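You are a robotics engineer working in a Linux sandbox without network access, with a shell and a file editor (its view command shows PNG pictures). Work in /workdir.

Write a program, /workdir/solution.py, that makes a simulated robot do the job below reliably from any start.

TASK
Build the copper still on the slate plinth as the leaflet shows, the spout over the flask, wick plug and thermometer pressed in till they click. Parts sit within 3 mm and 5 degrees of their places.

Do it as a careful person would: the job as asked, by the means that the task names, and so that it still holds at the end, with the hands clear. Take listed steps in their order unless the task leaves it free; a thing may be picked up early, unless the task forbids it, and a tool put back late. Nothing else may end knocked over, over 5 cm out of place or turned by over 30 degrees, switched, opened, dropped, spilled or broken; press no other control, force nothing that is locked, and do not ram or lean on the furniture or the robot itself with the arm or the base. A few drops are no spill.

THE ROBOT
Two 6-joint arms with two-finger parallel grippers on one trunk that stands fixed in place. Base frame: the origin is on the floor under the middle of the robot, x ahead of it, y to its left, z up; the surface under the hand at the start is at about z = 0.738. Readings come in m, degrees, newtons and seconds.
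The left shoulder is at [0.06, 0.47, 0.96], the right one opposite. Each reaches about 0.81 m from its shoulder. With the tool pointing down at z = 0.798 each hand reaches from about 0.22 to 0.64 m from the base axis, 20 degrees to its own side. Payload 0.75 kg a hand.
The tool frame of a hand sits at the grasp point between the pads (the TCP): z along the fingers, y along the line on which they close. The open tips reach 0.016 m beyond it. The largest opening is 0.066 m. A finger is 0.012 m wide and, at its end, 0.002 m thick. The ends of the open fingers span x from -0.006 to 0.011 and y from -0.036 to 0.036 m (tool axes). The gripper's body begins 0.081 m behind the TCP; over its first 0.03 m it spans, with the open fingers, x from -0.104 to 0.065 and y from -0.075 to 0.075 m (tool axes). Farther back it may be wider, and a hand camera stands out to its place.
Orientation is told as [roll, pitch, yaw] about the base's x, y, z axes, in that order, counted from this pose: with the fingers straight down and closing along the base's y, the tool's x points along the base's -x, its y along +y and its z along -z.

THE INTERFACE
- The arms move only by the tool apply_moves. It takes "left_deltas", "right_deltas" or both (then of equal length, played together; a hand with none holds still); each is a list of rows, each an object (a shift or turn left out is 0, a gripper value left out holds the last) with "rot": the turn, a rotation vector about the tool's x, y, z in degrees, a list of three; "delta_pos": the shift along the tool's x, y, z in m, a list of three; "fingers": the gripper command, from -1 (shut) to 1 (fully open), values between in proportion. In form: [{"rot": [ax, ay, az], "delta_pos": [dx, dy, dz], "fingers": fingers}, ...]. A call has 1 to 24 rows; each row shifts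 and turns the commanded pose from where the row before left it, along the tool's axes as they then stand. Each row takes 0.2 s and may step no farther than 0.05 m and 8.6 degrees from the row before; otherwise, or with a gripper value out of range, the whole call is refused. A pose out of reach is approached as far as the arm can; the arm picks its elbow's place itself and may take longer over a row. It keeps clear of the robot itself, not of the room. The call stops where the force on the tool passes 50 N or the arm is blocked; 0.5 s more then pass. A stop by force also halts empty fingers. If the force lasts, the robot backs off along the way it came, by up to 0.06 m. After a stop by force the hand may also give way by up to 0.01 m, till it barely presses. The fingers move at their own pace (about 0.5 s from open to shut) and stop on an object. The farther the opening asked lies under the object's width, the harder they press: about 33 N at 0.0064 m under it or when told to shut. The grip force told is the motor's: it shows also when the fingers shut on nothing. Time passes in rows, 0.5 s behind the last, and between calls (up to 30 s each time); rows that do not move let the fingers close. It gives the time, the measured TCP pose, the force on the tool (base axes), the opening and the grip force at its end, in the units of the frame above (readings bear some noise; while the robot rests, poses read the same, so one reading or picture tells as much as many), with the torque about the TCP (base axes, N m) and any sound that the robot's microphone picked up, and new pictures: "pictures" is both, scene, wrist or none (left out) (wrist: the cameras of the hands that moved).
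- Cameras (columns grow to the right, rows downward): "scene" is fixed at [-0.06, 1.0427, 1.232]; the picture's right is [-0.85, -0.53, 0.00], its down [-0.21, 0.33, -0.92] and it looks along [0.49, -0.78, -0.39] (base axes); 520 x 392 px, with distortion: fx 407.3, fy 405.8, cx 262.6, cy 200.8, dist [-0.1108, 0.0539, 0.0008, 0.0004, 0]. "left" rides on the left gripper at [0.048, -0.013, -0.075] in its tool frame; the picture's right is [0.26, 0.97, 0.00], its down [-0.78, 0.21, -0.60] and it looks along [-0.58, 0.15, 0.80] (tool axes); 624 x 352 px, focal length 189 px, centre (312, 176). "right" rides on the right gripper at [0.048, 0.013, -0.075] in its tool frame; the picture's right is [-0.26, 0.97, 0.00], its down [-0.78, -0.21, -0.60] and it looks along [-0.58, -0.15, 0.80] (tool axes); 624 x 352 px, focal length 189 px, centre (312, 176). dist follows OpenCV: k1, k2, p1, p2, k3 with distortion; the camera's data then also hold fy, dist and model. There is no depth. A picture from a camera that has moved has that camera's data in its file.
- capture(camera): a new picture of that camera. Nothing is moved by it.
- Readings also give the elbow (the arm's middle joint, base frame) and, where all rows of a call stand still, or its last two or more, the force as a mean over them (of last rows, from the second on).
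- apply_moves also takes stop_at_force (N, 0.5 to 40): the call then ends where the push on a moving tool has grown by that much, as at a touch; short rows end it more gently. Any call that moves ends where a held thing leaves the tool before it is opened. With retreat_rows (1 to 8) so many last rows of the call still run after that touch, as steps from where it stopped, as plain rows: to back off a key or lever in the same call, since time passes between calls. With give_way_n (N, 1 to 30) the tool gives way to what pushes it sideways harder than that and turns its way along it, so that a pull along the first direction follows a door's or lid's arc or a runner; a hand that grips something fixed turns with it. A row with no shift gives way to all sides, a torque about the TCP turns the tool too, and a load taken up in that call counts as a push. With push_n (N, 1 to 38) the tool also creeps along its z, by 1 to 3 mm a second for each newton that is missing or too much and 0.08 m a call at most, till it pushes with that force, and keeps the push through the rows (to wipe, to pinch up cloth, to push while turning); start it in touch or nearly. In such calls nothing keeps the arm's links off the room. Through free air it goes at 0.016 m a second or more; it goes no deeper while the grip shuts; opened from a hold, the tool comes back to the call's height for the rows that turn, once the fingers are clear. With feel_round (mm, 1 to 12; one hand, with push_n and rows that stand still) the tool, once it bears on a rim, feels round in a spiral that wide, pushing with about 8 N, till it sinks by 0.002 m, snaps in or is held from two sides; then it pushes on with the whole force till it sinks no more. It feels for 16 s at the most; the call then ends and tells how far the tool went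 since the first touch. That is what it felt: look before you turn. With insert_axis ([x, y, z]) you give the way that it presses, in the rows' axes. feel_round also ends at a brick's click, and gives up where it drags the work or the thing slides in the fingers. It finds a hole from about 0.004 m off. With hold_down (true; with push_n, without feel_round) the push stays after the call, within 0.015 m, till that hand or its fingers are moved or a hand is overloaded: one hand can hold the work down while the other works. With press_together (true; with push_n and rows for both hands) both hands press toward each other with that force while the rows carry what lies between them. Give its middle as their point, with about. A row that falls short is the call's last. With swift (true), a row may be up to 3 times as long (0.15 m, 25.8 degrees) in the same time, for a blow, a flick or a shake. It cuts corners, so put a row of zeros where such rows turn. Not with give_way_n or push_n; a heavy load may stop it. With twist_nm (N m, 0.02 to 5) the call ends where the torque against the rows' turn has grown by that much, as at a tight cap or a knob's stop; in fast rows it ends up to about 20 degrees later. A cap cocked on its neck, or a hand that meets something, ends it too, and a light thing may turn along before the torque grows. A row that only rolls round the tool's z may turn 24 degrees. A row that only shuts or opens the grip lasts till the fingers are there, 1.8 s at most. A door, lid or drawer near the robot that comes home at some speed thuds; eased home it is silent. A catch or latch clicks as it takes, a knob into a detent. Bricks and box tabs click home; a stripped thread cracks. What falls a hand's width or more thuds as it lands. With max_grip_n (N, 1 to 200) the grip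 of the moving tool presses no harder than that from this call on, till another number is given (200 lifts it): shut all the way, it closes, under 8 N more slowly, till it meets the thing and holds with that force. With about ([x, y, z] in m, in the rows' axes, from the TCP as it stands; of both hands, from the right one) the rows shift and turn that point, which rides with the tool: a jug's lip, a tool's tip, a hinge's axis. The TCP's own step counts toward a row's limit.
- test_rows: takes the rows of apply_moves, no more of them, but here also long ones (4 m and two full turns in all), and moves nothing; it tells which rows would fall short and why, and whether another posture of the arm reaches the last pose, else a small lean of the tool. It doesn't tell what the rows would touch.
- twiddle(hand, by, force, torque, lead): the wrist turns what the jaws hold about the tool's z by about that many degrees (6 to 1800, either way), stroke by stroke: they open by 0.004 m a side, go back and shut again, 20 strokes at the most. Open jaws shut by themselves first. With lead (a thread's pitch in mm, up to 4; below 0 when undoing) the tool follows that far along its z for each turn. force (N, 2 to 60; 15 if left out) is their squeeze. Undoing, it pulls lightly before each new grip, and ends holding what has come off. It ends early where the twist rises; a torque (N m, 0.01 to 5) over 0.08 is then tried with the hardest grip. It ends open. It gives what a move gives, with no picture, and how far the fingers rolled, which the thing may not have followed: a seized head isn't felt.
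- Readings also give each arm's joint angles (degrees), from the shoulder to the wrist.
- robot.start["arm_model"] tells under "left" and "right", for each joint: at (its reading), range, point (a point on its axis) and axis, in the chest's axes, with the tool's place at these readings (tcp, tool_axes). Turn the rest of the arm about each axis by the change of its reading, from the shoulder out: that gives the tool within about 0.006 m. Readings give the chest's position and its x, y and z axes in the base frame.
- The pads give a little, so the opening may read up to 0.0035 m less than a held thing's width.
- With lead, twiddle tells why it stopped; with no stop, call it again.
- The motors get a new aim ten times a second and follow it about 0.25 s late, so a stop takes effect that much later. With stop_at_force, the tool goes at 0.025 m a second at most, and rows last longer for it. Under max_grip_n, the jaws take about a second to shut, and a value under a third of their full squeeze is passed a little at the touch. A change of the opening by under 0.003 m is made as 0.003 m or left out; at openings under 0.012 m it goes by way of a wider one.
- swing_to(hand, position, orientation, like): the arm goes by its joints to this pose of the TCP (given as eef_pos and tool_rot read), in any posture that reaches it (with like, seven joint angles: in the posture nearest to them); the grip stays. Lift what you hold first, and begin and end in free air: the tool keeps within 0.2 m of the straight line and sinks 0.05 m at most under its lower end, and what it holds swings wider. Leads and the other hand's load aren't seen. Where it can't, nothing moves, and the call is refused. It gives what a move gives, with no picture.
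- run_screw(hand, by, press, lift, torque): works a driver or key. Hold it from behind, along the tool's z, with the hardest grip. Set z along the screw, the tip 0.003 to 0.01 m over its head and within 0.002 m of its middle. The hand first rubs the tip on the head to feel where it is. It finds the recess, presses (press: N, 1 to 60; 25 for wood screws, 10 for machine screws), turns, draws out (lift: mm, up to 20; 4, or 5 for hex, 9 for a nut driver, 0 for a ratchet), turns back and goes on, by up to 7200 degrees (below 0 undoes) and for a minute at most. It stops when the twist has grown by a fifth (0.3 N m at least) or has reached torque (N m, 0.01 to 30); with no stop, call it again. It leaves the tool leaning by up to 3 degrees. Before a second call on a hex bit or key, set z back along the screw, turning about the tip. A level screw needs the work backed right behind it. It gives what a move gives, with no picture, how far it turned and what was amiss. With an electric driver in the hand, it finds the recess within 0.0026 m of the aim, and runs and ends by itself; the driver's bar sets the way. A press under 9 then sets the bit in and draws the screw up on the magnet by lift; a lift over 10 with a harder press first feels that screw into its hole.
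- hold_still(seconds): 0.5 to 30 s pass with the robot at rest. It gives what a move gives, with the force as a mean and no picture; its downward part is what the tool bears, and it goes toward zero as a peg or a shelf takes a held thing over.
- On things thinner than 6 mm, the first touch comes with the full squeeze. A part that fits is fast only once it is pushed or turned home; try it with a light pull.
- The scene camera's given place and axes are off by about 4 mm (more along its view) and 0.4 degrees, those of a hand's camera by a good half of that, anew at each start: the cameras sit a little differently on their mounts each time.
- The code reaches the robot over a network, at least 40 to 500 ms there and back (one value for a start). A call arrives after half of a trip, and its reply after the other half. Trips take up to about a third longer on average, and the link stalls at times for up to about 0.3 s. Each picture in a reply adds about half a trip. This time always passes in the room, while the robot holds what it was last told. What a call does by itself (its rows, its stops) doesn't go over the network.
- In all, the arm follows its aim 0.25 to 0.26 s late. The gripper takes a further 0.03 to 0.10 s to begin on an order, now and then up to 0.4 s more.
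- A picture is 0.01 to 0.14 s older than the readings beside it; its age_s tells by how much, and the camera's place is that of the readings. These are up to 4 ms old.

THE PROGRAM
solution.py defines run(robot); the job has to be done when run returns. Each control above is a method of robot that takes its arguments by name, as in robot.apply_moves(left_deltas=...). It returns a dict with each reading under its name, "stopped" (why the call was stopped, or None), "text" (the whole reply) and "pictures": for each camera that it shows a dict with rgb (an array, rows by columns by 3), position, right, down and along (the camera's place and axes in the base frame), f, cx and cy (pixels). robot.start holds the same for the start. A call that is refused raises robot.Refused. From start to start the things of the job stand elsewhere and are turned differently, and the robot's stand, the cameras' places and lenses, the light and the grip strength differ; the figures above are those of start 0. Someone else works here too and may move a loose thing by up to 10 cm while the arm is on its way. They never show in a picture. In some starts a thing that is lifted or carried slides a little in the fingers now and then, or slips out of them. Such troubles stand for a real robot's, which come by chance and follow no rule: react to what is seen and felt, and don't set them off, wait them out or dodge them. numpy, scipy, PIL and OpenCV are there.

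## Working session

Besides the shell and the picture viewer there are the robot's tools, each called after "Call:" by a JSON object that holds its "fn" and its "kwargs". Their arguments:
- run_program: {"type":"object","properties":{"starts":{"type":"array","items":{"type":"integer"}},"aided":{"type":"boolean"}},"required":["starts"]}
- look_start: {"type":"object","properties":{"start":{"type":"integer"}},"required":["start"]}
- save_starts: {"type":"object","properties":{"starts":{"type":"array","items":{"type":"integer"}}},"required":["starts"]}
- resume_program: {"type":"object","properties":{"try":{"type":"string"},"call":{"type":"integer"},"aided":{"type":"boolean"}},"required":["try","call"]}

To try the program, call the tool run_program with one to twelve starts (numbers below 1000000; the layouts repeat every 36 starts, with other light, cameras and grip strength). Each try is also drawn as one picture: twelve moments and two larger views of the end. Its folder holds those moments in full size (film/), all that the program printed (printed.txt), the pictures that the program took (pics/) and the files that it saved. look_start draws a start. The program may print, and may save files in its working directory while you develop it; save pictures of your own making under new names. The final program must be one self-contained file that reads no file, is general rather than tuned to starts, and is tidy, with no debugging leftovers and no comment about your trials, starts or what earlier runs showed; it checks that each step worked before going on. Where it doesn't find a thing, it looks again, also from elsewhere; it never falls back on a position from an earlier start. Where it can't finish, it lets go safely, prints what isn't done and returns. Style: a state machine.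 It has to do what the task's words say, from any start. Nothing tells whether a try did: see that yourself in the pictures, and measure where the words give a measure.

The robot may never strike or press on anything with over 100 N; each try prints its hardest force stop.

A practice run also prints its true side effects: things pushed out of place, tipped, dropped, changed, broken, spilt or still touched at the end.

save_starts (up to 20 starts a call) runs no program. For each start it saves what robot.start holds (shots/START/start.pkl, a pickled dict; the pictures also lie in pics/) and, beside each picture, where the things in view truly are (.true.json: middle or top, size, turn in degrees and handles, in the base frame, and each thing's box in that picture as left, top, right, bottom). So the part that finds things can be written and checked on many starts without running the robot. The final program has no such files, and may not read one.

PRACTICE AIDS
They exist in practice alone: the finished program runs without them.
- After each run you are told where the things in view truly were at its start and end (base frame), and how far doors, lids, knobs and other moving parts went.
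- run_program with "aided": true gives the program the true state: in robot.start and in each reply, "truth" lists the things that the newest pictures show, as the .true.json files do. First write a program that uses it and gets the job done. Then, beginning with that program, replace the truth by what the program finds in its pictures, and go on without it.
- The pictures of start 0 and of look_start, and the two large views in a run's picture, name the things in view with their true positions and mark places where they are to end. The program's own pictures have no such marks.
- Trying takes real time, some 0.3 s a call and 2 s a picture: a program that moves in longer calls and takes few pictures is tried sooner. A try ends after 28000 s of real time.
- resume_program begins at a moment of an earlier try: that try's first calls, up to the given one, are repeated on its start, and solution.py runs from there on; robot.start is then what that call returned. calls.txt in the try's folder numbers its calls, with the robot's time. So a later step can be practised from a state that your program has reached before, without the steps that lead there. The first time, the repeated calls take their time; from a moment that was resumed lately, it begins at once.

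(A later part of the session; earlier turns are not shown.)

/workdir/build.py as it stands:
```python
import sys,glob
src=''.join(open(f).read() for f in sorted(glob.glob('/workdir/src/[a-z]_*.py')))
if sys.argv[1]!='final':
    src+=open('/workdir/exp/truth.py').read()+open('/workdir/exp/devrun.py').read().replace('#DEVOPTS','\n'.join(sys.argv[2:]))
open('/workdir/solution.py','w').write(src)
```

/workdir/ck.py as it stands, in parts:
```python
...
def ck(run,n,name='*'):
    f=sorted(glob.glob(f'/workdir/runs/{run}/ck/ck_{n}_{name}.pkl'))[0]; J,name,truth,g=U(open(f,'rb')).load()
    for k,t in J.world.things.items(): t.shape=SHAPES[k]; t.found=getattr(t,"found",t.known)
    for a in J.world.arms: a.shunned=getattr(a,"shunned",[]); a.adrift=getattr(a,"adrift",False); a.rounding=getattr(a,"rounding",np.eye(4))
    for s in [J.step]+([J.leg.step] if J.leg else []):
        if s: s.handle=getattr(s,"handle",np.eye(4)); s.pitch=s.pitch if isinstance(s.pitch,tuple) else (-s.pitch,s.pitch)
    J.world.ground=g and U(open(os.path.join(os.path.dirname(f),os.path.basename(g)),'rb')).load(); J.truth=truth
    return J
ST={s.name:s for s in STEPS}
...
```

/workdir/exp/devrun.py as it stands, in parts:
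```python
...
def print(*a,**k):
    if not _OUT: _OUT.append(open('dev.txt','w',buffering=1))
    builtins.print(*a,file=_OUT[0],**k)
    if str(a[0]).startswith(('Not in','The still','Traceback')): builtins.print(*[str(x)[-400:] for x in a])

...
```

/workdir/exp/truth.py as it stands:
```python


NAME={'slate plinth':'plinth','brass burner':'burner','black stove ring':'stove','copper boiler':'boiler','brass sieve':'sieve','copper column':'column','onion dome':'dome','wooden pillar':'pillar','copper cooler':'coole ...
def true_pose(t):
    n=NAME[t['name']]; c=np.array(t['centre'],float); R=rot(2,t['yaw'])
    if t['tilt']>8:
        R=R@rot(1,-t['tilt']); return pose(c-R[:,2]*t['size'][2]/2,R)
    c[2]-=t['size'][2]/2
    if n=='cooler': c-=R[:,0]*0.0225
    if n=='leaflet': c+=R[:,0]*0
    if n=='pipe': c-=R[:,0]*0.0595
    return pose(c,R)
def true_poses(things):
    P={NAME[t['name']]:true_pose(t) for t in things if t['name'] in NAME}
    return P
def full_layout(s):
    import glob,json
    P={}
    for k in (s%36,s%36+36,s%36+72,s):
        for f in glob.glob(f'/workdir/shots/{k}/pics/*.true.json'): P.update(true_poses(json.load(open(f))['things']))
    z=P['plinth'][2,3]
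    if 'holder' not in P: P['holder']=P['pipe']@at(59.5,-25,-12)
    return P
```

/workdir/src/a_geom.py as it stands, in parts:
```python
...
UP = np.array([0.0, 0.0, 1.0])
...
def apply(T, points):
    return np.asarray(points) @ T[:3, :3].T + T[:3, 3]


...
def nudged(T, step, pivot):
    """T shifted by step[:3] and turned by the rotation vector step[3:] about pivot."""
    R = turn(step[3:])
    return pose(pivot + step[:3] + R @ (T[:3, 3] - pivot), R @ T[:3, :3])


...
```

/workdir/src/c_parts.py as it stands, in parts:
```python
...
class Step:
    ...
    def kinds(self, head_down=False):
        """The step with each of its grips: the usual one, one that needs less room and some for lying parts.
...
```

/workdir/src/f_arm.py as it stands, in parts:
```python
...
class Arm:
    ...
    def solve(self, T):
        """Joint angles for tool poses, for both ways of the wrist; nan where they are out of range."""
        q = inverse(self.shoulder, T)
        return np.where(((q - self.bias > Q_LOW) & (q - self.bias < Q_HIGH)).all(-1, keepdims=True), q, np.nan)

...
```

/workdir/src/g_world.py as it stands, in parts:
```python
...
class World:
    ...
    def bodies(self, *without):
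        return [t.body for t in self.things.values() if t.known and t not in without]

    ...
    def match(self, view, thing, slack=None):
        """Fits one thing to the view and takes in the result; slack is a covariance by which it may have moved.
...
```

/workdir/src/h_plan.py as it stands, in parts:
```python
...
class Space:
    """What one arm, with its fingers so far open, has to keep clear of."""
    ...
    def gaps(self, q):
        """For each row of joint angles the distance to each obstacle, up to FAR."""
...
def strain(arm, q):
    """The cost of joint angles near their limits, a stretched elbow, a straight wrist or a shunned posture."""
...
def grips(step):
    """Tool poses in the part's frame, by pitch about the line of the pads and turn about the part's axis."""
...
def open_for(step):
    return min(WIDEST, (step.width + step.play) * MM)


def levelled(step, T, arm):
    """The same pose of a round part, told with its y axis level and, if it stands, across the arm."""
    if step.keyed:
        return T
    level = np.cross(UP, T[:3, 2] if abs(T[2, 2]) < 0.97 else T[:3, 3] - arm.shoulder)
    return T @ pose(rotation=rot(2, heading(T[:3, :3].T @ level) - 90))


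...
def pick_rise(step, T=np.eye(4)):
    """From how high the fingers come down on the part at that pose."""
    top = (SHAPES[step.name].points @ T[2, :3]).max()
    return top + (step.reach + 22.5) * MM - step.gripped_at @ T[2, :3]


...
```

```bash
cd /workdir && python build.py dev >/dev/null && cat > z.py <<'EOF'
from ck import *
J=ck('082_start324','810','choose'); W=J.world; th=W.things['pipe']; st=ST['pipe']
print(np.round(th.T,3), W.floor)
now=W.bodies(th)
for kind in st.kinds():
  for skew in (0,12,-12,24,-24,36,-36):
    T=nudged(th.T, np.r_[0,0,0,math.radians(skew)*UP], apply(th.T,kind.gripped_at))
    for arm in W.arms:
        tools=levelled(kind,T,arm)@grips(kind); rise=pick_rise(kind,th.T)
        qs=[arm.solve(tools+np.outer([0,0,s*rise,0],[0,0,0,1])) for s in (0,.35,1)]
        ok=[np.isfinite(q).all(-1).sum() for q in qs]
        c=strain(arm,qs[0])+strain(arm,qs[2])
        k=np.isfinite(c)
        sp=Space(W,arm,open_for(kind),now+[th.body])
        o=''
        if k.any():
            g=sp.gaps(qs[0][k]); i=g.min(1).argmax(); o=np.round(g[i]*1000).astype(int)
        print(kind.width,kind.risk,skew,arm.hand,ok,k.sum(),o)
print([b.name for b in now])
EOF
python z.py
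```

```text
[[ 0.29 -0.04 -0.96  0.71]
 [-0.96 -0.05 -0.29 -0.02]
 [-0.03  1.   -0.05  0.75]
 [ 0.    0.    0.    1.  ]] 0.7347997240493435
18 0.0 0 left [np.int64(0), np.int64(0), np.int64(0)] 0 
18 0.0 0 right [np.int64(26), np.int64(41), np.int64(72)] 26 [-4 30 30 30 30 27 -3 30 30 30 30 30 30 30 30 30 30 30 -5  3]
18 0.0 12 left [np.int64(0), np.int64(0), np.int64(0)] 0 
18 0.0 12 right [np.int64(30), np.int64(42), np.int64(78)] 28 [-3 30 30 30 30 30 -4 30 30 30 30 30 30 30 30 30 30 30 -1 -3]
18 0.0 -12 left [np.int64(0), np.int64(0), np.int64(0)] 0 
18 0.0 -12 right [np.int64(25), np.int64(44), np.int64(80)] 20 [-4 30 30 30 30  9 -3 30 30 30 30 30 30 30 30 30 30 30 -3  6]
18 0.0 24 left [np.int64(0), np.int64(0), np.int64(0)] 0 
18 0.0 24 right [np.int64(27), np.int64(47), np.int64(76)] 21 [-4 30 30 30 30 21 -5 30 30 30 30 30 30 30 30 30 30 30 -5 -2]
18 0.0 -24 left [np.int64(0), np.int64(0), np.int64(0)] 0 
18 0.0 -24 right [np.int64(26), np.int64(37), np.int64(76)] 20 [-8 30 30 30 30 19 -2 30 29 30 30 30 30 30 30 30 30 30 -2  5]
18 0.0 36 left [np.int64(0), np.int64(0), np.int64(0)] 0 
18 0.0 36 right [np.int64(27), np.int64(39), np.int64(78)] 26 [-3 30 30 30 30 30 -8 30 30 30 30 30 30 30 30 30 30 30 -6 -2]
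18 0.0 -36 left [np.int64(0), np.int64(0), np.int64(0)] 0 
18 0.0 -36 right [np.int64(24), np.int64(48), np.int64(85)] 21 [-10  30  30  30  30  30  -6  30  30  30  30  30  30  30  30  30  30  30   1   4]
18 4.0 0 left [np.int64(0), np.int64(0), np.int64(0)] 0 
18 4.0 0 right [np.int64(32), np.int64(42), np.int64(75)] 32 [-2 30 30 30 30 20 -1 30 30 30 30 30 30 30 30 30 30 30 -2  4]
18 4.0 12 left [np.int64(0), np.int64(0), np.int64(0)] 0 
18 4.0 12 right [np.int64(36), np.int64(52), np.int64(82)] 33 [ 2 30 30 30 30 30 -2 30 30 30 30 30 30 30 30 30 30 30 -2  1]
18 4.0 -12 left [np.int64(0), np.int64(0), np.int64(0)] 0 
18 4.0 -12 right [np.int64(33), np.int64(46), np.int64(82)] 28 [-5 30 30 30 30 30 -3 30 30 30 30 30 30 30 30 30 30 30 -5  3]
18 4.0 24 left [np.int64(0), np.int64(0), np.int64(0)] 0 
18 4.0 24 right [np.int64(39), np.int64(54), np.int64(89)] 33 [-1 30 30 30 30 24 -2 30 30 30 30 30 30 30 30 30 30 30 -3  0]
18 4.0 -24 left [np.int64(0), np.int64(0), np.int64(0)] 0 
18 4.0 -24 right [np.int64(29), np.int64(44), np.int64(76)] 22 [-4 30 30 30 30 21 -3 30 29 30 30 30 30 30 30 30 30 30 -4  1]
18 4.0 36 left [np.int64(0), np.int64(0), np.int64(0)] 0 
18 4.0 36 right [np.int64(35), np.int64(46), np.int64(83)] 35 [-1 30 30 30 30 30 -5 30 30 30 30 30 30 30 30 30 30 30 -3 -1]
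18 4.0 -36 left [np.int64(0), np.int64(0), np.int64(0)] 0 
18 4.0 -36 right [np.int64(31), np.int64(56), np.int64(89)] 27 [-6 30 30 30 30 30 -5 30 30 30 30 30 30 30 30 30 30 30 -2  1]
11.4 8.0 0 left [np.int64(0), np.int64(0), np.int64(0)] 0 
11.4 8.0 0 right [np.int64(34), np.int64(46), np.int64(75)] 34 [-6 30 30 30 30 30 -4 30 30 30 30 30 30 30 30 30 30 30 30  6]
11.4 8.0 12 left [np.int64(0), np.int64(0), np.int64(0)] 0 
11.4 8.0 12 right [np.int64(29), np.int64(40), np.int64(70)] 29 [-6 30 30 30 30 30 -6 30 30 30 30 30 30 30 30 30 30 30 30  5]
11.4 8.0 -12 left [np.int64(0), np.int64(0), np.int64(0)] 0 
11.4 8.0 -12 right [np.int64(38), np.int64(55), np.int64(84)] 38 [-6 30 30 30 30 30 -2 30 30 30 30 30 30 30 30 30 30 30 30  6]
11.4 8.0 24 left [np.int64(0), np.int64(0), np.int64(0)] 0 
11.4 8.0 24 right [np.int64(24), np.int64(42), np.int64(71)] 24 [-7 30 30 30 30 30 -2 30 30 30 30 30 30 30 30 30 30 30 30  4]
11.4 8.0 -24 left [np.int64(0), np.int64(0), np.int64(0)] 0 
11.4 8.0 -24 right [np.int64(43), np.int64(55), np.int64(99)] 43 [-6 30 30 30 30 30 -6 30 30 30 30 30 30 30 30 30 30 30 30  4]
11.4 8.0 36 left [np.int64(0), np.int64(0), np.int64(0)] 0 
11.4 8.0 36 right [np.int64(26), np.int64(40), np.int64(68)] 26 [-5 30 30 30 30 30 -2 30 30 30 30 30 30 30 30 30 30 30 30  2]
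11.4 8.0 -36 left [np.int64(0), np.int64(0), np.int64(0)] 0 
11.4 8.0 -36 right [np.int64(36), np.int64(61), np.int64(88)] 32 [-5 30 30 30 30 30 -1 30 30 30 30 30 30 30 30 30 30 30 30  2]
['plinth', 'holder', 'burner', 'flask', 'pillar', 'wick', 'stove', 'boiler', 'sieve', 'column', 'dome', 'cooler', 'coil', 'thermometer']
```

```bash
cd /workdir && cp -r src old/src_ctx20_skew && cp old/src_ctx19b/*.py src/ && python build.py dev && python - <<'EOF'
import os,re,collections
last=collections.defaultdict(list)
for d in sorted(os.listdir('runs')):
    m=re.match(r'(\d+)_start(\d+)$',d)
    if m: last[int(m[2])%36].append(int(m[1]))
for k in sorted(last,key=lambda k:max(last[k])): print(k,last[k][-4:],end='; ')
EOF
```

```text
27 [8, 37]; 25 [16, 37]; 24 [17, 37]; 18 [13, 14, 36, 39]; 22 [36, 39]; 17 [17, 23, 42]; 20 [36, 42]; 30 [11, 12, 39, 49]; 31 [49, 53, 54, 55]; 2 [21, 23, 24, 56]; 1 [19, 24, 25, 56]; 35 [39, 40, 56]; 34 [39, 56, 59]; 4 [5, 15, 24, 60]; 33 [50, 51, 52, 60]; 9 [18, 20, 31, 65]; 10 [17, 21, 22, 65]; 8 [19, 30, 31, 65]; 6 [69, 70, 71, 76]; 12 [18, 20, 21, 77]; 11 [19, 77]; 14 [19, 31, 46, 77]; 13 [20, 77]; 15 [36, 77]; 19 [30, 41, 61, 78]; 16 [62, 78, 79, 80]; 21 [41, 61, 78, 80]; 28 [46, 47, 61, 80]; 23 [19, 36, 81]; 32 [63, 64, 78, 81]; 29 [37, 49, 81]; 26 [37, 38, 42, 81]; 7 [48, 65, 80, 82]; 3 [80, 81, 82, 82]; 0 [73, 74, 75, 82]; 5 [41, 60, 78, 82]; 
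```

```bash
cd /workdir && cat src/j_job.py
```

```text
# ---------------------------------------------------------------- the job

# Where the left hand takes pictures of the table (x, y, lean); the right hand's places are their mirror images.
SURVEY = [(0.26, 0.44, 0), (0.40, 0.42, 0), (0.53, 0.40, 10), (0.53, 0.20, 15), (0.50, 0.03, 28), (0.38, 0.02, 12),
          (0.39, 0.20, 0), (0.27, 0.04, 6), (0.26, 0.17, 0), (0.26, 0.30, 0)]
PLAINEST_FIRST = ["plinth", "boiler", "cooler", "coil", "pillar", "dome", "column", "burner", "holder", "pipe", "sieve",
                  "stove", "flask", "thermometer", "wick"]
ATTEMPTS = 10       # with one part
TROUBLES = 15       # in the whole job
CAUGHT = 7.6        # the gap over its seat (mm) under which a plug stands in its hole


def next_try(misses):
    """The offset (mm) at which a part most likely goes into its seat, after it bore on the rim at the misses."""
    spots = np.stack(np.meshgrid(*[np.linspace(-4, 4, 21)] * 2), -1).reshape(-1, 2)
    chance = np.exp(-0.5 * (spots ** 2).sum(1) / 1.1 ** 2) + 0.01
    for miss in misses:
        chance *= 1 - 0.85 * np.exp(-0.5 * ((spots - miss) ** 2).sum(1) / 0.9 ** 2)
    return spots[np.argmax(np.exp(-0.5 * cdist(spots, spots) ** 2 / 0.9 ** 2) @ chance)]


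class Job:
    """The state machine. Each state is a method that gives the next one."""

    def __init__(self, robot):
        self.world = World(robot)
        self.step = self.leg = self.spin = self.lead = self.home = None
        self.views, self.inspected, self.anchored, self.surveys = [], [], [], 0
        self.eyes, self.touches, self.unsure = [], [], False
        self.attempts, self.troubles, self.fumbles, self.pushes = dict.fromkeys(SHAPES, 0), 0, 0, 0

    def run(self):
        """Goes through the states and tells what is left undone."""
        state, things = self.begin, self.world.things
        while state and self.troubles < 2 * TROUBLES:
            try:
                state = state()
            except (Trouble, ValueError, self.world.robot.Refused) as trouble:
                print("trouble:", trouble)
                state = self.recover
        missing = [step.name for step in STEPS if not (things[step.name].built and things[step.name].known)]
        print("Not in place: " + ", ".join(missing) if missing else "The still is built.")

    @property
    def part(self):
        return self.world.things[self.step.name]

    # Getting about.

    def space(self, arm, *partner_at):
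        world = self.world
        return Space(world, arm, arm.opening, world.bodies(arm.load), arm.load, [world.other(arm).angles, *partner_at])

    def clearance(self, arm):
        return self.space(arm).gaps(arm.angles[None]).min()

    def go(self, arm, angles):
        """Takes the arm to the joint angles. Where it is hemmed in, the other arm makes room, or less clearance has to do."""
        other = self.world.other(arm)
        for care in (1.0, 0.3):
            if self.go_to_any(self.space(arm), [angles], care):
                return
            if not other.load and self.go_to_any(self.space(other), [REST], care) and self.go_to_any(self.space(arm), [angles], care):
                return
        raise Trouble(f"the {arm.hand} arm finds no free way")

    def park(self, arm):
        if np.abs(arm.angles - REST).max() > 8:
            self.go(arm, REST)

    def go_to_any(self, space, choices, care=1.0):
        """Takes the arm to the first of the joint angles to which there is a way; False if there is none."""
        for q in islice(choices, 12):
            route = space.route(q, care)
            if route is not None:
                space.arm.travel(route)
                return True
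        return False

    def watch(self, space, point, slant, others):
        """Takes the arm to where its camera shows the point; False if there is no such place."""
        screens = [b for b in space.bodies if b.shape.distance(apply(inv(b.T), point[None]), 1.0)[0] > 0.035]

        def shows(eye):
            aside = unit(np.cross(UP, point - eye)) * 0.015
            return (not hidden(eye, point + np.array([-aside, 0 * aside, aside]), screens).any() and
                    (cdist(np.linspace(eye, point, 20)[:17], space.partner[:, :3]) - space.partner[:, 3]).min() > 0.004)

        return self.go_to_any(space, (q for q, eye in islice(viewpoints(space, point, slant, others), 150) if shows(eye)))

    # The states that find things.

    def begin(self):
        """Measures the cameras' mounts and takes the arms to rest."""
        for arm in self.world.arms:
            arm.grip(WIDEST)
            measured = self.world.measure_mount(arm)
            self.park(arm)
            if not measured:
                self.world.measure_mount(arm)
        return self.survey

    def survey(self):
        """Takes pictures from all over the table; after a search in vain, with the hands turned another way."""
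        world, swivel = self.world, (15, 80, -50)[self.surveys % 3]
        self.views, self.inspected, self.surveys, self.unsure = [], [], self.surveys + 1, False
        for arm, side in zip(world.arms, (1, -1)):
            self.park(world.other(arm))
            arm.grip(WIDEST)
            for x, y, lean in SURVEY:
                spot, space = np.array([x, side * y, world.floor + 0.225]), self.space(arm)
                away = heading(spot - arm.shoulder)
                T = pose(spot, rot(2, away) @ rot(1, 180 - lean) @ rot(2, away + side * swivel))
                choices = arm.solve_near(np.array([shifted(T, rise * UP) for rise in (0, 0.06, 0.12)]), REST)
                if self.go_to_any(space, (q for q in choices if np.isfinite(q).all() and space.gaps(q[None]).min() >= FAR)):
                    self.views.append(world.picture(arm))
            self.park(arm)
        return self.calibrate

    def calibrate(self):
        """Ties each arm to the plinth, which tells how far it is off its readings."""
        world = self.world
        for arm in world.arms[::-1] * 2:
            views = [view for view in self.views if view.arm is arm]
            if arm not in self.anchored:
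                arm.hue = table_hue(views, world.floor)
            for view in views:
                judge_colours(view, world.floor)
            if arm not in self.anchored and anchor(world, views):
                self.anchored.append(arm)
        return self.review if len(self.anchored) == 2 else self.survey if self.surveys < 6 else self.finish

    def review(self):
        """Forgets the things that the pictures don't show where they were, unless they are built in."""
        doubted = self.world.review(self.views)
        built = [thing for thing in self.world.things.values() if thing.built and thing.known and thing not in doubted]
        for thing in doubted:
            thing.known = thing.built and any(np.linalg.norm((other.T - thing.T)[:2, 3]) < 0.006 and
                                              (ORDER[other.name] > ORDER[thing.name] or thing.shape.radius < 0.035)
                                              for other in built)
        return self.search

    def homes(self, thing):
        """The poses that a thing has when it sits in another, each with that other."""
        things = self.world.things
        homes = [(seat_pose(self.world, step), things[step.base]) for step in STEPS
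                 if step.name == thing.name and self.attempts[step.name]]
        if thing.name == "pipe":
            homes.append((things["holder"].T @ PIPE_IN_HOLDER, things["holder"]))
        return [(T, base) for T, base in homes if base.known]

    def was_inspected(self, body):
        return any(np.linalg.norm(body.middle - spot) < 0.025 for spot in self.inspected)

    def locate(self, finder, thing):
        """Takes in where the thing is, if the views show that for sure; else gives the finds worth a closer look."""
        world, leads = self.world, []
        for T, base in self.homes(thing):
            body = thing.body.at(T)
            views = nearest(self.views, body)
            found = world.stray(body, views, T) or body
            if support(found, views, world.bodies(thing)) > (0.33 if found is body else 0.4):
                world.put(thing, found.T, scatter(1, 0.7), base)
                return []
            leads.append(Find(1.0, body, 0.2))
        rests, finds = resting_poses(thing.name), []
        for ways in (rests,) if thing.shape.radius < 0.025 else (rests[:1], rests[1:] * (self.surveys > 1 or thing.moved)):
            finds = sorted(finds + finder.finds(thing, ways, 3 + 3 * self.surveys), key=lambda find: -find.merit)
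            for find in finds:
                close = self.was_inspected(find.body)
                if close:
                    views = nearest(self.views, find.body)
                    find.body, find.support = orient(world, find.body, ways or rests[:1], views)
                    if find.merit < 0.175 and self.surveys > 1:
                        find.body, find.support = prop(find.body, views, world.bodies(thing))
                rivals = [other.merit for other in finds if np.linalg.norm(other.body.middle - find.body.middle) > 0.02]
                plain = upright(find.body.T) and thing.name != "wick" and find.merit > 1.3 * max(rivals, default=0)
                sharp = find.support > 0.41 and (find.contrast > 0.08 or thing.name == "flask")
                if (close or plain) and (sharp or find.merit > (0.175 if close else 0.215)):
                    world.put(thing, find.body.T, scatter(3, 0.1, 0.2, 3) if upright(find.body.T) else scatter(2, 3, 0.7, 6))
                    thing.built = False
                    return []
        return [find for find in leads + finds if find.merit > 0.07 / self.surveys and not self.was_inspected(find.body)]

    def search(self):
        """Looks in the pictures for all things whose place is not known."""
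        world, leads = self.world, []
        missing = [world.things[name] for name in PLAINEST_FIRST if not world.things[name].known]
        finder = Finder(world, self.views)
        for thing in missing:
            leads += self.locate(finder, thing)
        if any(thing.known for thing in missing):
            world.review(self.views)
            return self.search
        world.ground = Ground(finder)
        if leads and len(self.inspected) < 3 + 2 * self.surveys:
            self.lead = max(leads, key=lambda find: find.merit * find.body.shape.radius ** 0.3).body
            return self.inspect
        self.views = []
        return self.choose

    def inspect(self):
        """Takes close pictures of a place where a thing may be."""
        world, spot, eyes = self.world, self.lead.middle, []
        arm = min(world.arms, key=lambda each: np.linalg.norm(each.shoulder - spot))
        self.inspected.append(spot)
        self.park(world.other(arm))
        space = self.space(arm)
        space.floor += max(thing.shape.high[2] for thing in world.things.values() if not thing.known)
        while len(eyes) < 3 and self.watch(space, spot, 62, eyes):
            self.views.append(world.look(arm)[0])
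            judge_colours(self.views[-1], world.floor)
            eyes.append(arm.camera.T[:3, 3])
        return self.search

    # The states that build.

    def choose(self):
        """Picks the next step of the leaflet and plans the next move for it."""
        world, things = self.world, self.world.things
        self.leg, self.eyes = None, []
        self.step = next((step for step in STEPS if not (things[step.name].built and things[step.name].known)), None)
        if self.step is None or self.attempts[self.step.name] >= ATTEMPTS or self.troubles >= TROUBLES:
            return self.finish
        if self.unsure or not (self.part.known and things["plinth"].known):
            return self.survey if self.surveys < 4 else self.finish
        self.fumbles = 0
        for arm in world.arms:
            arm.snapped = False
        aside, height, lean = self.misplacement()
        if self.step.clicks and aside < 3.2 and height < min(self.step.depth + 1.5, 11) and lean < 16 and self.pushes < 3:
            return self.push_home
        self.leg = self.preparation() or plan(world, self.step)
        self.step, self.surveys = self.leg.step, 0
        self.attempts[self.step.name] += 1
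        return self.approach

    def preparation(self):
        """A move that has to come before the step: the empty plinth comes nearer, or a part goes out of the way."""
        world, plinth = self.world, self.world.things["plinth"]
        if self.attempts["plinth"] < ATTEMPTS and not any(thing.known and thing.parent is plinth for thing in world.things.values()):
            leg = plan_tow(world, world.table.T @ self.home if plinth.moved else plinth.T)
            if leg:
                return leg
        for later in in_the_way(world, self.step):
            if self.attempts[later.name] < 3:
                with suppress(Trouble):
                    return plan(world, later, aside=True)
        return None

    def see_part(self, arm, slack=None):
        """Looks at the part, which may have moved within the slack."""
        if not self.world.look(arm, {self.part: slack})[1].get(self.part):
            raise Trouble(f"the {self.part.name} is not where it was")

    def misplacement(self):
        """How far the part is off its seat: aside and in height (mm), and by lean or turn (degrees)."""
        T, seat = self.part.T, seat_pose(self.world, self.step)
        off = (T - seat)[:3, 3] / MM
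        return math.hypot(*off[:2]), abs(off[2]), max(angle_between(T[:3, k], seat[:3, k]) for k in (2, 0)[:1 + self.step.keyed])

    def approach(self):
        """Goes over the part and sees that it is still there."""
        world, part, arm = self.world, self.part, self.leg.arm
        self.park(world.other(arm))
        arm.grip(open_for(self.step))
        planned, self.eyes = part.body.middle, [arm]
        self.go(arm, arm.reach(shifted(part.T @ self.leg.grip, pick_rise(self.step, part.T) * UP), self.leg.pick))
        self.see_part(arm, scatter(8, 1, 0.3, 10))
        if np.linalg.norm(part.body.middle - planned) > 0.008:
            return self.choose
        return self.tow if part.name == "plinth" else self.poise

    def shut(self):
        arm = self.leg.arm
        arm.grip(0.0)
        if not -5.5 < arm.opening / MM - self.step.width < 2.5:
            raise Trouble(f"the fingers missed the {self.step.name}")

    def tow(self):
        """Takes the plinth by a ring and slides it nearer."""
        world, step, plinth, arm = self.world, self.step, self.part, self.leg.arm
        arm.line(shifted(plinth.T @ self.leg.grip, 0.008 * UP))
        self.see_part(arm)
        arm.settle(shifted(plinth.T @ self.leg.grip, 0.004 * UP), pad_point(step), 1.0)
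        arm.sink(pad_point(step), 0.012)
        arm.relax()
        self.shut()
        self.home, plinth.moved = self.home if plinth.moved else plinth.local, True
        start, end, lag = arm.T, self.target() @ inv(plinth.T) @ arm.T, np.zeros(3)
< truncated lines 293-371 >
...g on the way."""
        world, step, leg, arm = self.world, self.step, self.leg, self.leg.arm
        rise = (pick_rise if leg.onto is world.table else seat_rise)(step, self.target())
        for _ in range(3):
            axis = self.part.local[:3, 2]
            self.spin, leg.place = plan_carry(world, step, arm, self.target(), rise)
            self.go(arm, arm.reach(self.goal(rise / MM), leg.place))
            world.look(arm)
            if angle_between(axis, self.part.local[:3, 2]) < 4:
                break
        return self.set_down if leg.onto is world.table else self.align

    def feet(self):
        """The points of the held part that have to meet its seat, in the tool frame."""
        return apply(self.part.local, PIPE_FEET if self.step.name == "pipe" else np.zeros((1, 3)))

    def foot(self):
        return self.feet().mean(0)

    def offset(self):
        """Where the feet of the held part are, from their goal (mm); the highest one tells the height."""
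        offsets = (apply(self.leg.arm.T, self.feet()) - apply(self.goal(), self.feet())) / MM
        return np.r_[offsets.mean(0)[:2], offsets[:, 2].max()]

    def look_with_all(self, touched=False):
        """Looks with each camera that is on the work. What the part is to go on has to be there, but may give way to a touch."""
        world, onto, feet = self.world, self.leg.onto, apply(self.leg.arm.T, self.feet())
        root = world.things["plinth"] if self.leg.final else onto
        for thing in world.things.values():
            if touched and thing.built and abs(flat(feet - thing.T[:3, 3])).min() < 0.01:
                world.loosen(thing, scatter(0.5, 0.1))
        seen = [world.look(eye, {root: scatter(6, 0, 0, 5)})[1] for eye in self.eyes]
        told = [each.get(thing) for each in seen for thing in [onto] + [root] * touched]
        if False in told and True not in told:
            raise Trouble(f"the {onto.name} is not where it was")

    def post_helper(self):
        """Takes the other hand to where its camera sees the farthest foot over its seat, from a new side."""
        world, arm = self.world, self.leg.arm
        helper, rim = world.other(arm), apply(self.goal(self.step.depth + 3), self.feet()[-1])
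        if self.watch(self.space(helper, self.leg.place), rim, 25, [self.eyes[-1].camera.T[:3, 3]]):
            self.eyes = [arm, helper]
            world.look(helper)

    def align(self):
        """Brings the part down close to its seat, with both cameras on it."""
        step, arm = self.step, self.leg.arm
        self.eyes, self.touches = [arm], []
        self.world.other(arm).grip(WIDEST)
        self.post_helper()
        arm.line(self.goal(step.depth + step.over + 18), pace=0.3)
        for gap in [step.depth + step.over + 9] + [step.depth + 9] * (step.over > 10):
            arm.line(self.goal(gap), pace=0.3)
            arm.settle(self.goal(gap), self.foot(), 1.2, 2.5)
            self.look_with_all()
        if len(self.feet()) > 1:
            self.post_helper()
        return self.insert

    def hover(self, gap, level, aside, across, **options):
        """Holds the part at that gap so that the shoulder alone will take it to aside at that level (all mm)."""
        arm = self.leg.arm
        slope = arm.slope(self.foot())
        arm.settle(self.goal(gap, aside + slope * (gap - level)), self.foot(), across, 1.6,
                   0.35 if self.step.name == "pipe" else 0.8, slope, **options)

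    def sink_to(self, gap):
        return self.leg.arm.sink(self.foot(), (self.offset()[2] - gap) * MM)

    def truing(self, play):
        """The shift (mm), within the play of its seat, that keeps the held part truest to the leaflet."""
        arm = self.leg.arm
        off = (drawn_place(self.world, self.step) - self.target())[:2, 3] / MM * self.leg.final
        off -= self.step.settling * unit((arm.T[:3, 3] - arm.shoulder)[:2])
        return off * min(1.0, play / (np.linalg.norm(off) + 1e-9))

    def insert(self):
        """Lines the part up just over its seat and takes it past the rim."""
        step, arm = self.step, self.leg.arm
        aside = next_try(self.touches) if self.touches else self.truing(0.7 * (step.name == "thermometer"))
        arm.line(self.goal(step.depth + 7, aside + 7 * arm.slope(self.foot())), pace=0.2)
        arm.follow([arm.angles + [0, 0.3, 0, 0, 0, 0]], pace=0.2)
        self.look_with_all()
        self.hover(step.depth + 4, CAUGHT if step.clicks else step.depth, aside, 0.45)
        bears = self.sink_to(-5 if step.clicks else step.depth - 3)
        trail = (arm.trail - apply(self.goal(), self.foot())) / MM
        self.touches.append(trail[np.argmax(trail[:, 2] < max(step.depth, trail[-1, 2]) + 0.8), :2])
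        if bears and step.clicks:
            return self.press
        return self.lower if self.offset()[2] < step.depth - 3 else self.retry

    def retry(self):
        """The part bore on the rim: lifts it for a try a little to the side."""
        step = self.step
        self.leg.arm.line(self.goal(max(self.offset()[2], step.depth) + 9), pace=0.3)
        if len(self.touches) > (5 if step.clicks else 9):
            raise Trouble(f"the {step.name} does not go in")
        self.look_with_all(touched=True)
        if len(self.touches) % 3 == 0:
            self.post_helper()
        return self.insert

    def lower(self):
        """Lowers the part in its seat."""
        step, arm = self.step, self.leg.arm
        while self.offset()[2] > 7:
            gap = self.offset()[2]
            arm.line(self.goal(max(gap - 9, 3.5), self.truing(1.1)), pace=0.15, learn=False)
            if self.offset()[2] > gap - 1.5 and self.sink_to(gap - 3):
                return self.retry
        self.look_with_all(touched=True)
        if self.offset()[2] > 8.5:
            return self.retry
        arm.settle(self.goal(1.3, self.truing(1.1)), self.foot(), 0.35, 1.0, 0.7, tries=9, learn=False)
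        self.sink_to(2.2)
        return self.release if self.offset()[2] < min(0.55 * step.depth, 5) else self.retry

    def snapped(self):
        return self.step.clicks and any(arm.snapped for arm in self.world.arms)

    def bear_down(self, arm, point, anchor):
        """Presses harder and harder at a point (in the tool frame), under the anchor pose; tells the force before each push."""
        for _ in range(24):
            if max(arm.bearing(), np.linalg.norm(arm.wrench[:3]) - 2) > 40 or np.linalg.norm((arm.T - anchor)[:2, 3]) > 0.007:
                break
            yield arm.bearing()
            arm.push(2.0 if arm.load else 3.5, apply(arm.T, point), anchor)

    def see_plug(self):
        """Looks how the pressed plug has slid or swung between the fingers; gives its gap over the seat (mm)."""
        self.world.loosen(self.part, sliding(self.leg.arm, 0.2, 0.5, 0.2, 2.5) + scatter(0, 0, 1.0))
        self.look_with_all(touched=True)
        return self.offset()[2]

    def press(self):
        """Presses the held plug into its hole while it stays upright; let go half way in, the wick can spring out.

        It is pressed hard only once it is seen to stand in the hole."""
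        step, arm, seen = self.step, self.leg.arm, False
        anchor = self.goal(step.depth, self.touches[-1])
        for force in self.bear_down(arm, self.foot(), anchor):
            gap = self.offset()[2]
            if step.name == "wick" and force > 8 and gap > 5 and not seen:
                gap, seen = self.see_plug(), True
            keels = gap < 5 and np.linalg.norm((arm.T - anchor)[:2, 3]) > 0.14 * step.band * MM
            if self.snapped() or keels or force > np.interp(gap, *step.bears):
                break
        if self.snapped() or (self.offset()[2] + self.see_plug()) / 2 < CAUGHT:
            return self.release
        arm.relax()
        return self.retry

    def push_home(self):
        """Presses a plug from above with the finger tips, which draw it upright, till it has clicked and sits flat."""
        world, step, part = self.world, self.step, self.part
        self.attempts[step.name] += 1
        self.pushes += 1
        arm, q = plan_push(world, step)
        R = forward(arm.shoulder, q)[:3, :3]
        tip = FINGER_TIP[0] + (FINGER_TIP[1] - FINGER_TIP[0]) * ramp(R[2, 0], 0.12, -0.12)

        def over(gap, drawn=0.4):
            head = apply(part.T, step.head * MM * UP)
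            return pose(head + drawn * (seat_pose(world, step)[:3, 3] - head) * [1, 1, 0] + gap * MM * UP - R @ tip, R)

        self.eyes = [arm]
        self.park(world.other(arm))
        self.go(arm, arm.reach(over(25), q))
        self.see_part(arm)
        arm.grip(PUSHING_OPENING)
        arm.line(over(12), pace=0.3)
        arm.settle(over(11), tip, 0.7, 2.0, 1.5)
        arm.line(over(3), pace=0.2)
        arm.settle(over(2.5), tip, 0.8, 1.5, 1.5, learn=False)
        arm.sink(tip, 0.012)
        after = 0
        for force in self.bear_down(arm, tip, over(0, 1.0)):
            after += self.snapped()
            if after > 3 and force > 22:
                break
        arm.relax()
        arm.line(over(25), pace=0.3)
        arm.grip(open_for(step))
        if self.snapped():
            world.put(part, seat_pose(world, step), scatter(0.2, 0.4), world.things[step.base])
        world.loosen(part, scatter(0.2, 0.2, 2.5))
        return self.check

    def set_down(self):
        """Puts the part on the table, to grip it anew."""
        arm = self.leg.arm
        arm.line(self.goal(7), pace=0.3)
        self.hover(4.5, 0, np.zeros(2), 2.0)
        if not self.sink_to(-8):
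            raise Trouble(f"nothing bears the {self.step.name}")
        self.eyes = [arm]
        return self.release

    def release(self):
        """Lets go and draws the fingers up."""
        world, step, part, arm = self.world, self.step, self.part, self.leg.arm
        arm.relax()
        arm.grip(open_for(step))
        world.leave(arm, self.leg.onto)
        world.loosen(part, scatter(0.6, 1.5, 2.0, 0.5))
        if part.parent is world.table:
            world.lay(part)
        if self.leg.final:
            seat = seat_pose(world, step)
            square = pose(seat[:3, 3], turn_between(part.T[:3, 2], seat[:3, 2]) @ part.T[:3, :3])
            world.tie(part, part.parent, square, seat[:3, 3], scatter(0.2, 0.4, 2.5, 100) if step.clicks else scatter(1.2, 0.1, 0.2, 100))
        arm.line(shifted(arm.T, pick_rise(step, part.T) * UP), pace=0.3)
        return self.check

    def see_spout(self, view):
        """Makes sure which way the cooler's spout points; from elsewhere, if the view doesn't show it."""
        arm, eyes = view.arm, []
        while not find_spout(self.world, view) and len(eyes) < 3:
            eyes.append(view.camera[:3, 3])
            self.watch(self.space(arm), apply(self.part.T, SPOUT.middle), 68, eyes)
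            view, _ = self.world.look(arm)

    def check(self):
        """Sees that the part sits as it should."""
        world, step, part = self.world, self.step, self.part
        looks = [world.look(eye) for eye in self.eyes]
        moved = world.stray(part.body, [view for view, _ in looks], self.target())
        if moved:
            world.put(part, moved.T, scatter(2.5, 1.5), part.parent)
            looks = [world.look(eye) for eye in self.eyes]
            if part.parent is world.table:
                world.lay(part)
        if not any(seen.get(part) for _, seen in looks) and not self.snapped():
            raise Trouble(f"the {part.name} has not stayed where it was put")
        if step.name == "cooler" and self.leg.final:
            self.see_spout(looks[0][0])
        aside, height, lean = self.misplacement()
        part_off, seat_off = (np.linalg.norm((T - drawn_place(world, step))[:2, 3]) / MM for T in (part.T, seat_pose(world, step)))
        true_enough = part_off < max(2.2, seat_off + 0.3) or self.attempts[step.name] >= 3
        part.built = self.snapped() if step.clicks else max(aside, height) < 2.8 and lean < 3.5 and true_enough
        pushes = 3 if lean > 3.5 else step.name == "wick"       # the wick can click in askew by too little to be seen
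        return self.push_home if self.snapped() and self.pushes < pushes else self.choose

    # The states after a mishap, and the last one.

    def recover(self):
        """Frees the hands, to look where things are now."""
        world = self.world
        self.troubles, self.fumbles, self.unsure = self.troubles + 1, self.fumbles + 1, True
        for arm in world.arms:
            if arm.holds() and self.fumbles < 4 and not self.is_down():
                return self.put_aside
        for arm in self.eyes:
            with suppress(Trouble):
                self.let_go(arm)
        if self.eyes and self.snapped():
            world.put(self.part, seat_pose(world, self.step), scatter(0.3, 0.5), world.things[self.step.base])
            self.part.built = True
        elif self.eyes:
            self.part.known = self.part.built
        self.leg, self.eyes = None, []
        return self.survey if self.troubles < TROUBLES and self.surveys < 3 else self.finish

    def is_down(self):
        """Whether the held part is in its seat or on the table, where it can be let go."""
        aside, height, _ = self.misplacement()
        return self.snapped() or self.part.body.bottom < self.world.floor + 0.006 or aside < 5 and height < min(self.step.depth - 2, 10)

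    def let_go(self, arm):
        """Opens the fingers, with whatever they hold let down on what is under it, and draws them up."""
        if arm.load:
            self.world.leave(arm, self.world.table)
            with suppress(Trouble):
                arm.relax()
                if arm.opening > 2 * MM and not self.is_down():
                    arm.sink(np.zeros(3), self.part.body.bottom - self.world.floor)
        arm.grip(max(arm.opening, open_for(self.step)))
        if self.clearance(arm) < 0.02:
            arm.line(shifted(arm.T, pick_rise(self.step, self.part.T) * UP), pace=0.3)

    def put_aside(self):
        """Chooses a free spot for the held part, to begin with it afresh."""
        world, step, leg = self.world, self.step, self.leg
        self.eyes = [leg.arm]
        with suppress(Trouble):
            self.park(world.other(leg.arm))
        for rest, onto in rests(world, STEPS[ORDER[step.name]]):
            if leg.final or np.linalg.norm(rest - self.target()) > 0.02:
                with suppress(Trouble):
                    plan_carry(world, step, leg.arm, rest, pick_rise(step, rest))
                    leg.goal, leg.onto = inv(onto.T) @ rest, onto
                    return self.lift if self.clearance(leg.arm) < 0.006 else self.carry
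        raise Trouble(f"there is no free spot for the {step.name}")

    def finish(self):
        """Takes the hands clear."""
        for arm in self.world.arms * 2:
            with suppress(Trouble):
                self.park(arm)
        return None


def run(robot):
    Job(robot).run()
```

Call:
{"fn": "run_program", "kwargs": {"starts": [351,349,348,342,346], "aided": true}}

```text
start 351: the program ran to its end; ended at 1238 s after 863 calls; force stops 0; side effects: none; picture: runs/083_start351/film.png
truly, at the start (base frame, m): slate plinth middle [0.455, -0.145, 0.755], turned -86.0 degrees; brass burner middle [0.33, -0.155, 0.756], turned 116.0 degrees; black stove ring middle [0.496, 0.07, 0.771], turned -52.0 degrees; copper boiler middle [0.271, 0.116, 0.782], turned 113.0 degrees; brass sieve middle [0.326, -0.006, 0.759], turned 75.0 degrees; copper column middle [0.488, 0.178, 0.767], turned 174.0 degrees; onion dome middle [0.389, 0.082, 0.774], turned 165.0 degrees; wooden pillar middle [0.311, -0.278, 0.783], turned 110.0 degrees; copper cooler middle [0.335, -0.448, 0.783], turned -142.0 degrees; cooling coil middle [0.707, -0.189, 0.789], turned -163.0 degrees; receiving flask middle [0.434, -0.396, 0.773], turned 98.0 degrees; swan neck pipe middle [0.571, -0.419, 0.795], turned -86.0 degrees; wick plug middle [0.562, -0.12, 0.751], turned 94.0 degrees; round thermometer middle [0.559, -0.184, 0.755], turned 125.0 degrees; knurled spindle middle [0.391, 0.402, 0.792], turned -87.0 degrees; black hand wheel middle [0.305, 0.405, 0.758], turned -87.0 degrees
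truly, at the end (base frame, m): slate plinth middle [0.455, -0.145, 0.755], turned -86.0 degrees; brass burner middle [0.45, -0.06, 0.776], turned 113.0 degrees; black stove ring middle [0.45, -0.061, 0.791], turned -65.0 degrees; copper boiler middle [0.45, -0.06, 0.852], turned 89.0 degrees; copper column middle [0.45, -0.06, 0.907], turned -154.0 degrees; onion dome middle [0.45, -0.06, 0.954], turned 152.0 degrees; wooden pillar middle [0.458, -0.18, 0.803], turned 108.0 degrees; copper cooler middle [0.46, -0.202, 0.877], turned -86.0 degrees; cooling coil middle [0.458, -0.179, 0.894], turned -165.0 degrees; receiving flask middle [0.463, -0.252, 0.793], turned 115.0 degrees; swan neck pipe middle [0.454, -0.119, 0.972], turned -86.0 degrees; knurled spindle middle [0.391, 0.402, 0.792], turned -87.0 degrees; black thumb nut middle [0.302, 0.483, 0.759], turned -87.0 degrees; brass spacer middle [0.387, 0.477, 0.772], turned -87.0 degrees; black thumb nut middle [0.298, 0.548, 0.759], turned -87.0 degrees; black hand wheel middle [0.305, 0.405, 0.758], turned -87.0 degrees
The still is built.
VERDICT

start 349: the program ran to its end; ended at 1729 s after 1142 calls; force stops 0; side effects: none; picture: runs/083_start349/film.png
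truly, at the start (base frame, m): slate plinth middle [0.49, -0.178, 0.756], turned -97.0 degrees; brass burner middle [0.611, 0.206, 0.757], turned -40.0 degrees; black stove ring middle [0.503, 0.235, 0.772], turned 63.0 degrees; copper boiler middle [0.533, 0.085, 0.783], turned 86.0 degrees; brass sieve middle [0.338, -0.09, 0.76], turned 180.0 degrees; copper column middle [0.63, -0.152, 0.768], turned -143.0 degrees; onion dome middle [0.364, 0.18, 0.775], turned -117.0 degrees; wooden pillar middle [0.372, -0.53, 0.784], turned 81.0 degrees; copper cooler middle [0.285, -0.521, 0.784], turned 71.0 degrees; cooling coil middle [0.346, -0.414, 0.79], turned -158.0 degrees; receiving flask middle [0.75, -0.427, 0.774], turned 13.0 degrees; swan neck pipe middle [0.554, -0.476, 0.796], turned -97.0 degrees; wick plug middle [0.497, -0.471, 0.76], turned 138.0 degrees; round thermometer middle [0.38, -0.287, 0.756], turned 5.0 degrees; pipe holder middle [0.529, -0.474, 0.776], turned -97.0 degrees; knurled spindle middle [0.501, 0.373, 0.793], turned -95.0 degrees
truly, at the end (base frame, m): slate plinth middle [0.494, -0.174, 0.756], turned -98.0 degrees; brass burner middle [0.506, -0.09, 0.777], turned -28.0 degrees; black stove ring middle [0.505, -0.089, 0.792], turned -22.0 degrees; copper boiler middle [0.506, -0.089, 0.853], turned 28.0 degrees; copper column middle [0.507, -0.088, 0.908], turned -130.0 degrees; onion dome middle [0.507, -0.088, 0.955], turned -142.0 degrees; wooden pillar middle [0.49, -0.208, 0.804], turned 122.0 degrees; copper cooler middle [0.486, -0.23, 0.878], turned -98.0 degrees; cooling coil middle [0.49, -0.207, 0.895], turned -136.0 degrees; receiving flask middle [0.48, -0.281, 0.794], turned 85.0 degrees; swan neck pipe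 middle [0.498, -0.147, 0.973], turned -98.0 degrees; round thermometer middle [0.507, -0.088, 1.015], turned 68.0 degrees; black thumb nut middle [0.424, 0.465, 0.76], turned -95.0 degrees; black thumb nut middle [0.43, 0.53, 0.76], turned -95.0 degrees; black hand wheel middle [0.417, 0.387, 0.759], turned -95.0 degrees; knurled spindle middle [0.501, 0.373, 0.793], turned -95.0 degrees
The still is built.
VERDICT column 2.2 z0.5 t0 y-0; dome 2.2 z0.5 t0 y-0; thermometer 2.2 z-0.5 t0 y0;

start 348: the program ran to its end; ended at 1990 s after 1141 calls; force stops 0; side effects: none; picture: runs/083_start348/film.png
truly, at the start (base frame, m): slate plinth middle [0.526, 0.07, 0.747], turned 0.0 degrees; brass burner middle [0.323, 0.016, 0.747], turned 155.0 degrees; black stove ring middle [0.318, 0.369, 0.762], turned 162.0 degrees; copper boiler middle [0.46, 0.45, 0.773], turned 113.0 degrees; brass sieve middle [0.321, 0.233, 0.751], turned 159.0 degrees; copper column middle [0.452, 0.341, 0.758], turned 78.0 degrees; onion dome middle [0.346, 0.473, 0.765], turned 60.0 degrees; wooden pillar middle [0.308, 0.097, 0.774], turned 88.0 degrees; copper cooler middle [0.372, -0.274, 0.775], turned -20.0 degrees; cooling coil middle [0.325, -0.102, 0.78], turned -3.0 degrees; receiving flask middle [0.426, -0.063, 0.764], turned -177.0 degrees; swan neck pipe middle [0.55, -0.229, 0.786], turned -92.0 degrees; wick plug middle [0.509, -0.243, 0.751], turned 98.0 degrees; round thermometer middle [0.579, -0.047, 0.747], turned -106.0 degrees; leaflet middle [0.648, 0.417, 0.866], turned -92.0 degrees; pipe holder middle [0.525, -0.229, 0.766], turned -92.0 degrees
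truly, at the end (base frame, m): slate plinth middle [0.502, 0.102, 0.747], turned 5.0 degrees; brass burner middle [0.417, 0.095, 0.767], turned 165.0 degrees; black stove ring middle [0.418, 0.095, 0.782], turned 137.0 degrees; copper boiler middle [0.418, 0.095, 0.843], turned 69.0 degrees; copper column middle [0.419, 0.095, 0.898], turned 50.0 degrees; onion dome middle [0.418, 0.095, 0.945], turned 13.0 degrees; wooden pillar middle [0.537, 0.105, 0.794], turned 107.0 degrees; copper cooler middle [0.56, 0.107, 0.869], turned 3.0 degrees; cooling coil middle [0.538, 0.107, 0.886], turned 28.0 degrees; receiving flask middle [0.61, 0.11, 0.784], turned -154.0 degrees; swan neck pipe middle [0.477, 0.101, 0.964], turned 6.0 degrees; round thermometer middle [0.418, 0.095, 1.006], turned -81.0 degrees; knurled spindle middle [0.369, 0.608, 0.784], turned -88.0 degrees; black hand wheel middle [0.284, 0.612, 0.749], turned -88.0 degrees; brass spacer middle [0.366, 0.683, 0.764], turned -88.0 degrees; black thumb nut middle [0.281, 0.69, 0.75], turned -88.0 degrees
truly, parts that move: light switch rocker turns from -7 (shut) to 7 (open) degrees: 7 at the start, 7 to 7 on the way, 7 at the end
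The still is built.
VERDICT cooler 1.0 z-0.2 t0 y-2; coil 2.3 z0.8 t0 y0;

start 342: the program ran to its end; ended at 1531 s after 962 calls; force stops 0; side effects: none; picture: runs/083_start342/film.png
truly, at the start (base frame, m): slate plinth middle [0.422, -0.092, 0.762], turned -90.0 degrees; brass burner middle [0.268, -0.19, 0.762], turned 80.0 degrees; black stove ring middle [0.444, 0.13, 0.777], turned -102.0 degrees; copper boiler middle [0.287, 0.166, 0.788], turned -171.0 degrees; brass sieve middle [0.245, 0.053, 0.766], turned -7.0 degrees; copper column middle [0.482, 0.218, 0.773], turned -177.0 degrees; onion dome middle [0.245, 0.344, 0.78], turned -85.0 degrees; wooden pillar middle [0.276, -0.288, 0.789], turned -145.0 degrees; copper cooler middle [0.262, -0.467, 0.79], turned 63.0 degrees; cooling coil middle [0.301, -0.026, 0.795], turned -105.0 degrees; receiving flask middle [0.393, -0.525, 0.779], turned -120.0 degrees; swan neck pipe middle [0.432, -0.377, 0.801], turned -90.0 degrees; wick plug middle [0.517, -0.262, 0.758], turned -90.0 degrees; round thermometer middle [0.549, -0.167, 0.762], turned 174.0 degrees; pipe holder middle [0.407, -0.377, 0.781], turned -90.0 degrees; knurled spindle middle [0.372, 0.438, 0.799], turned -90.0 degrees
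truly, at the end (base frame, m): slate plinth middle [0.422, -0.092, 0.762], turned -90.0 degrees; black stove ring middle [0.42, -0.006, 0.797], turned -114.0 degrees; copper boiler middle [0.419, -0.006, 0.858], turned -177.0 degrees; copper column middle [0.419, -0.007, 0.913], turned 57.0 degrees; onion dome middle [0.419, -0.007, 0.96], turned 19.0 degrees; wooden pillar middle [0.421, -0.127, 0.809], turned -141.0 degrees; copper cooler middle [0.421, -0.149, 0.883], turned -89.0 degrees; cooling coil middle [0.42, -0.127, 0.9], turned -120.0 degrees; receiving flask middle [0.423, -0.199, 0.799], turned -73.0 degrees; swan neck pipe middle [0.419, -0.067, 0.979], turned -90.0 degrees; round thermometer middle [0.419, -0.008, 1.021], turned -166.0 degrees; knurled spindle middle [0.372, 0.438, 0.799], turned -90.0 degrees; black hand wheel middle [0.287, 0.444, 0.764], turned -90.0 degrees; black thumb nut middle [0.287, 0.522, 0.765], turned -90.0 degrees; brass spacer middle [0.372, 0.513, 0.779], turned -90.0 degrees; peg board middle [0.327, 0.513, 0.774], turned -90.0 degrees
The still is built.
VERDICT stove 2.2 z-0.5 t0 y-0; boiler 3.2 z-0.5 t0 y-0; sieve 3.2 z-0.0 t0 y0; column 3.0 z-0.5 t0 y0; dome 3.0 z-0.5 t0 y0; pipe 3.0 z-0.5 t0 y0; thermometer 3.2 z-0.5 t0 y-0;

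start 346: the program ran to its end; ended at 1381 s after 885 calls; force stops 0; side effects: none; picture: runs/083_start346/film.png
truly, at the start (base frame, m): slate plinth middle [0.407, -0.119, 0.762], turned -90.0 degrees; brass burner middle [0.524, 0.297, 0.762], turned -50.0 degrees; black stove ring middle [0.473, 0.171, 0.777], turned -133.0 degrees; copper boiler middle [0.596, -0.02, 0.788], turned 61.0 degrees; brass sieve middle [0.282, -0.053, 0.766], turned 169.0 degrees; copper column middle [0.28, 0.182, 0.773], turned -18.0 degrees; onion dome middle [0.3, 0.303, 0.78], turned -6.0 degrees; wooden pillar middle [0.298, 0.072, 0.789], turned -72.0 degrees; copper cooler middle [0.257, -0.19, 0.79], turned 136.0 degrees; cooling coil middle [0.286, -0.341, 0.795], turned 57.0 degrees; receiving flask middle [0.255, -0.43, 0.779], turned -125.0 degrees; swan neck pipe middle [0.47, -0.407, 0.801], turned -93.0 degrees; wick plug middle [0.576, -0.118, 0.758], turned -73.0 degrees; round thermometer middle [0.547, -0.43, 0.762], turned -94.0 degrees; pipe holder middle [0.445, -0.406, 0.781], turned -93.0 degrees; knurled spindle middle [0.396, 0.431, 0.799], turned -92.0 degrees
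truly, at the end (base frame, m): slate plinth middle [0.407, -0.119, 0.762], turned -90.0 degrees; brass burner middle [0.407, -0.035, 0.782], turned -85.0 degrees; black stove ring middle [0.407, -0.034, 0.797], turned -154.0 degrees; copper boiler middle [0.407, -0.034, 0.858], turned 71.0 degrees; copper column middle [0.408, -0.034, 0.913], turned 45.0 degrees; onion dome middle [0.408, -0.034, 0.96], turned -124.0 degrees; wooden pillar middle [0.406, -0.154, 0.809], turned -93.0 degrees; copper cooler middle [0.405, -0.177, 0.884], turned -91.0 degrees; cooling coil middle [0.405, -0.154, 0.9], turned 69.0 degrees; receiving flask middle [0.406, -0.227, 0.799], turned -101.0 degrees; swan neck pipe middle [0.406, -0.093, 0.979], turned -91.0 degrees; round thermometer middle [0.408, -0.034, 1.021], turned -153.0 degrees; knurled spindle middle [0.396, 0.431, 0.799], turned -92.0 degrees; black hand wheel middle [0.311, 0.441, 0.764], turned -92.0 degrees; black thumb nut middle [0.314, 0.519, 0.765], turned -92.0 degrees; brass spacer middle [0.399, 0.506, 0.779], turned -92.0 degrees
The still is built.
VERDICT
```

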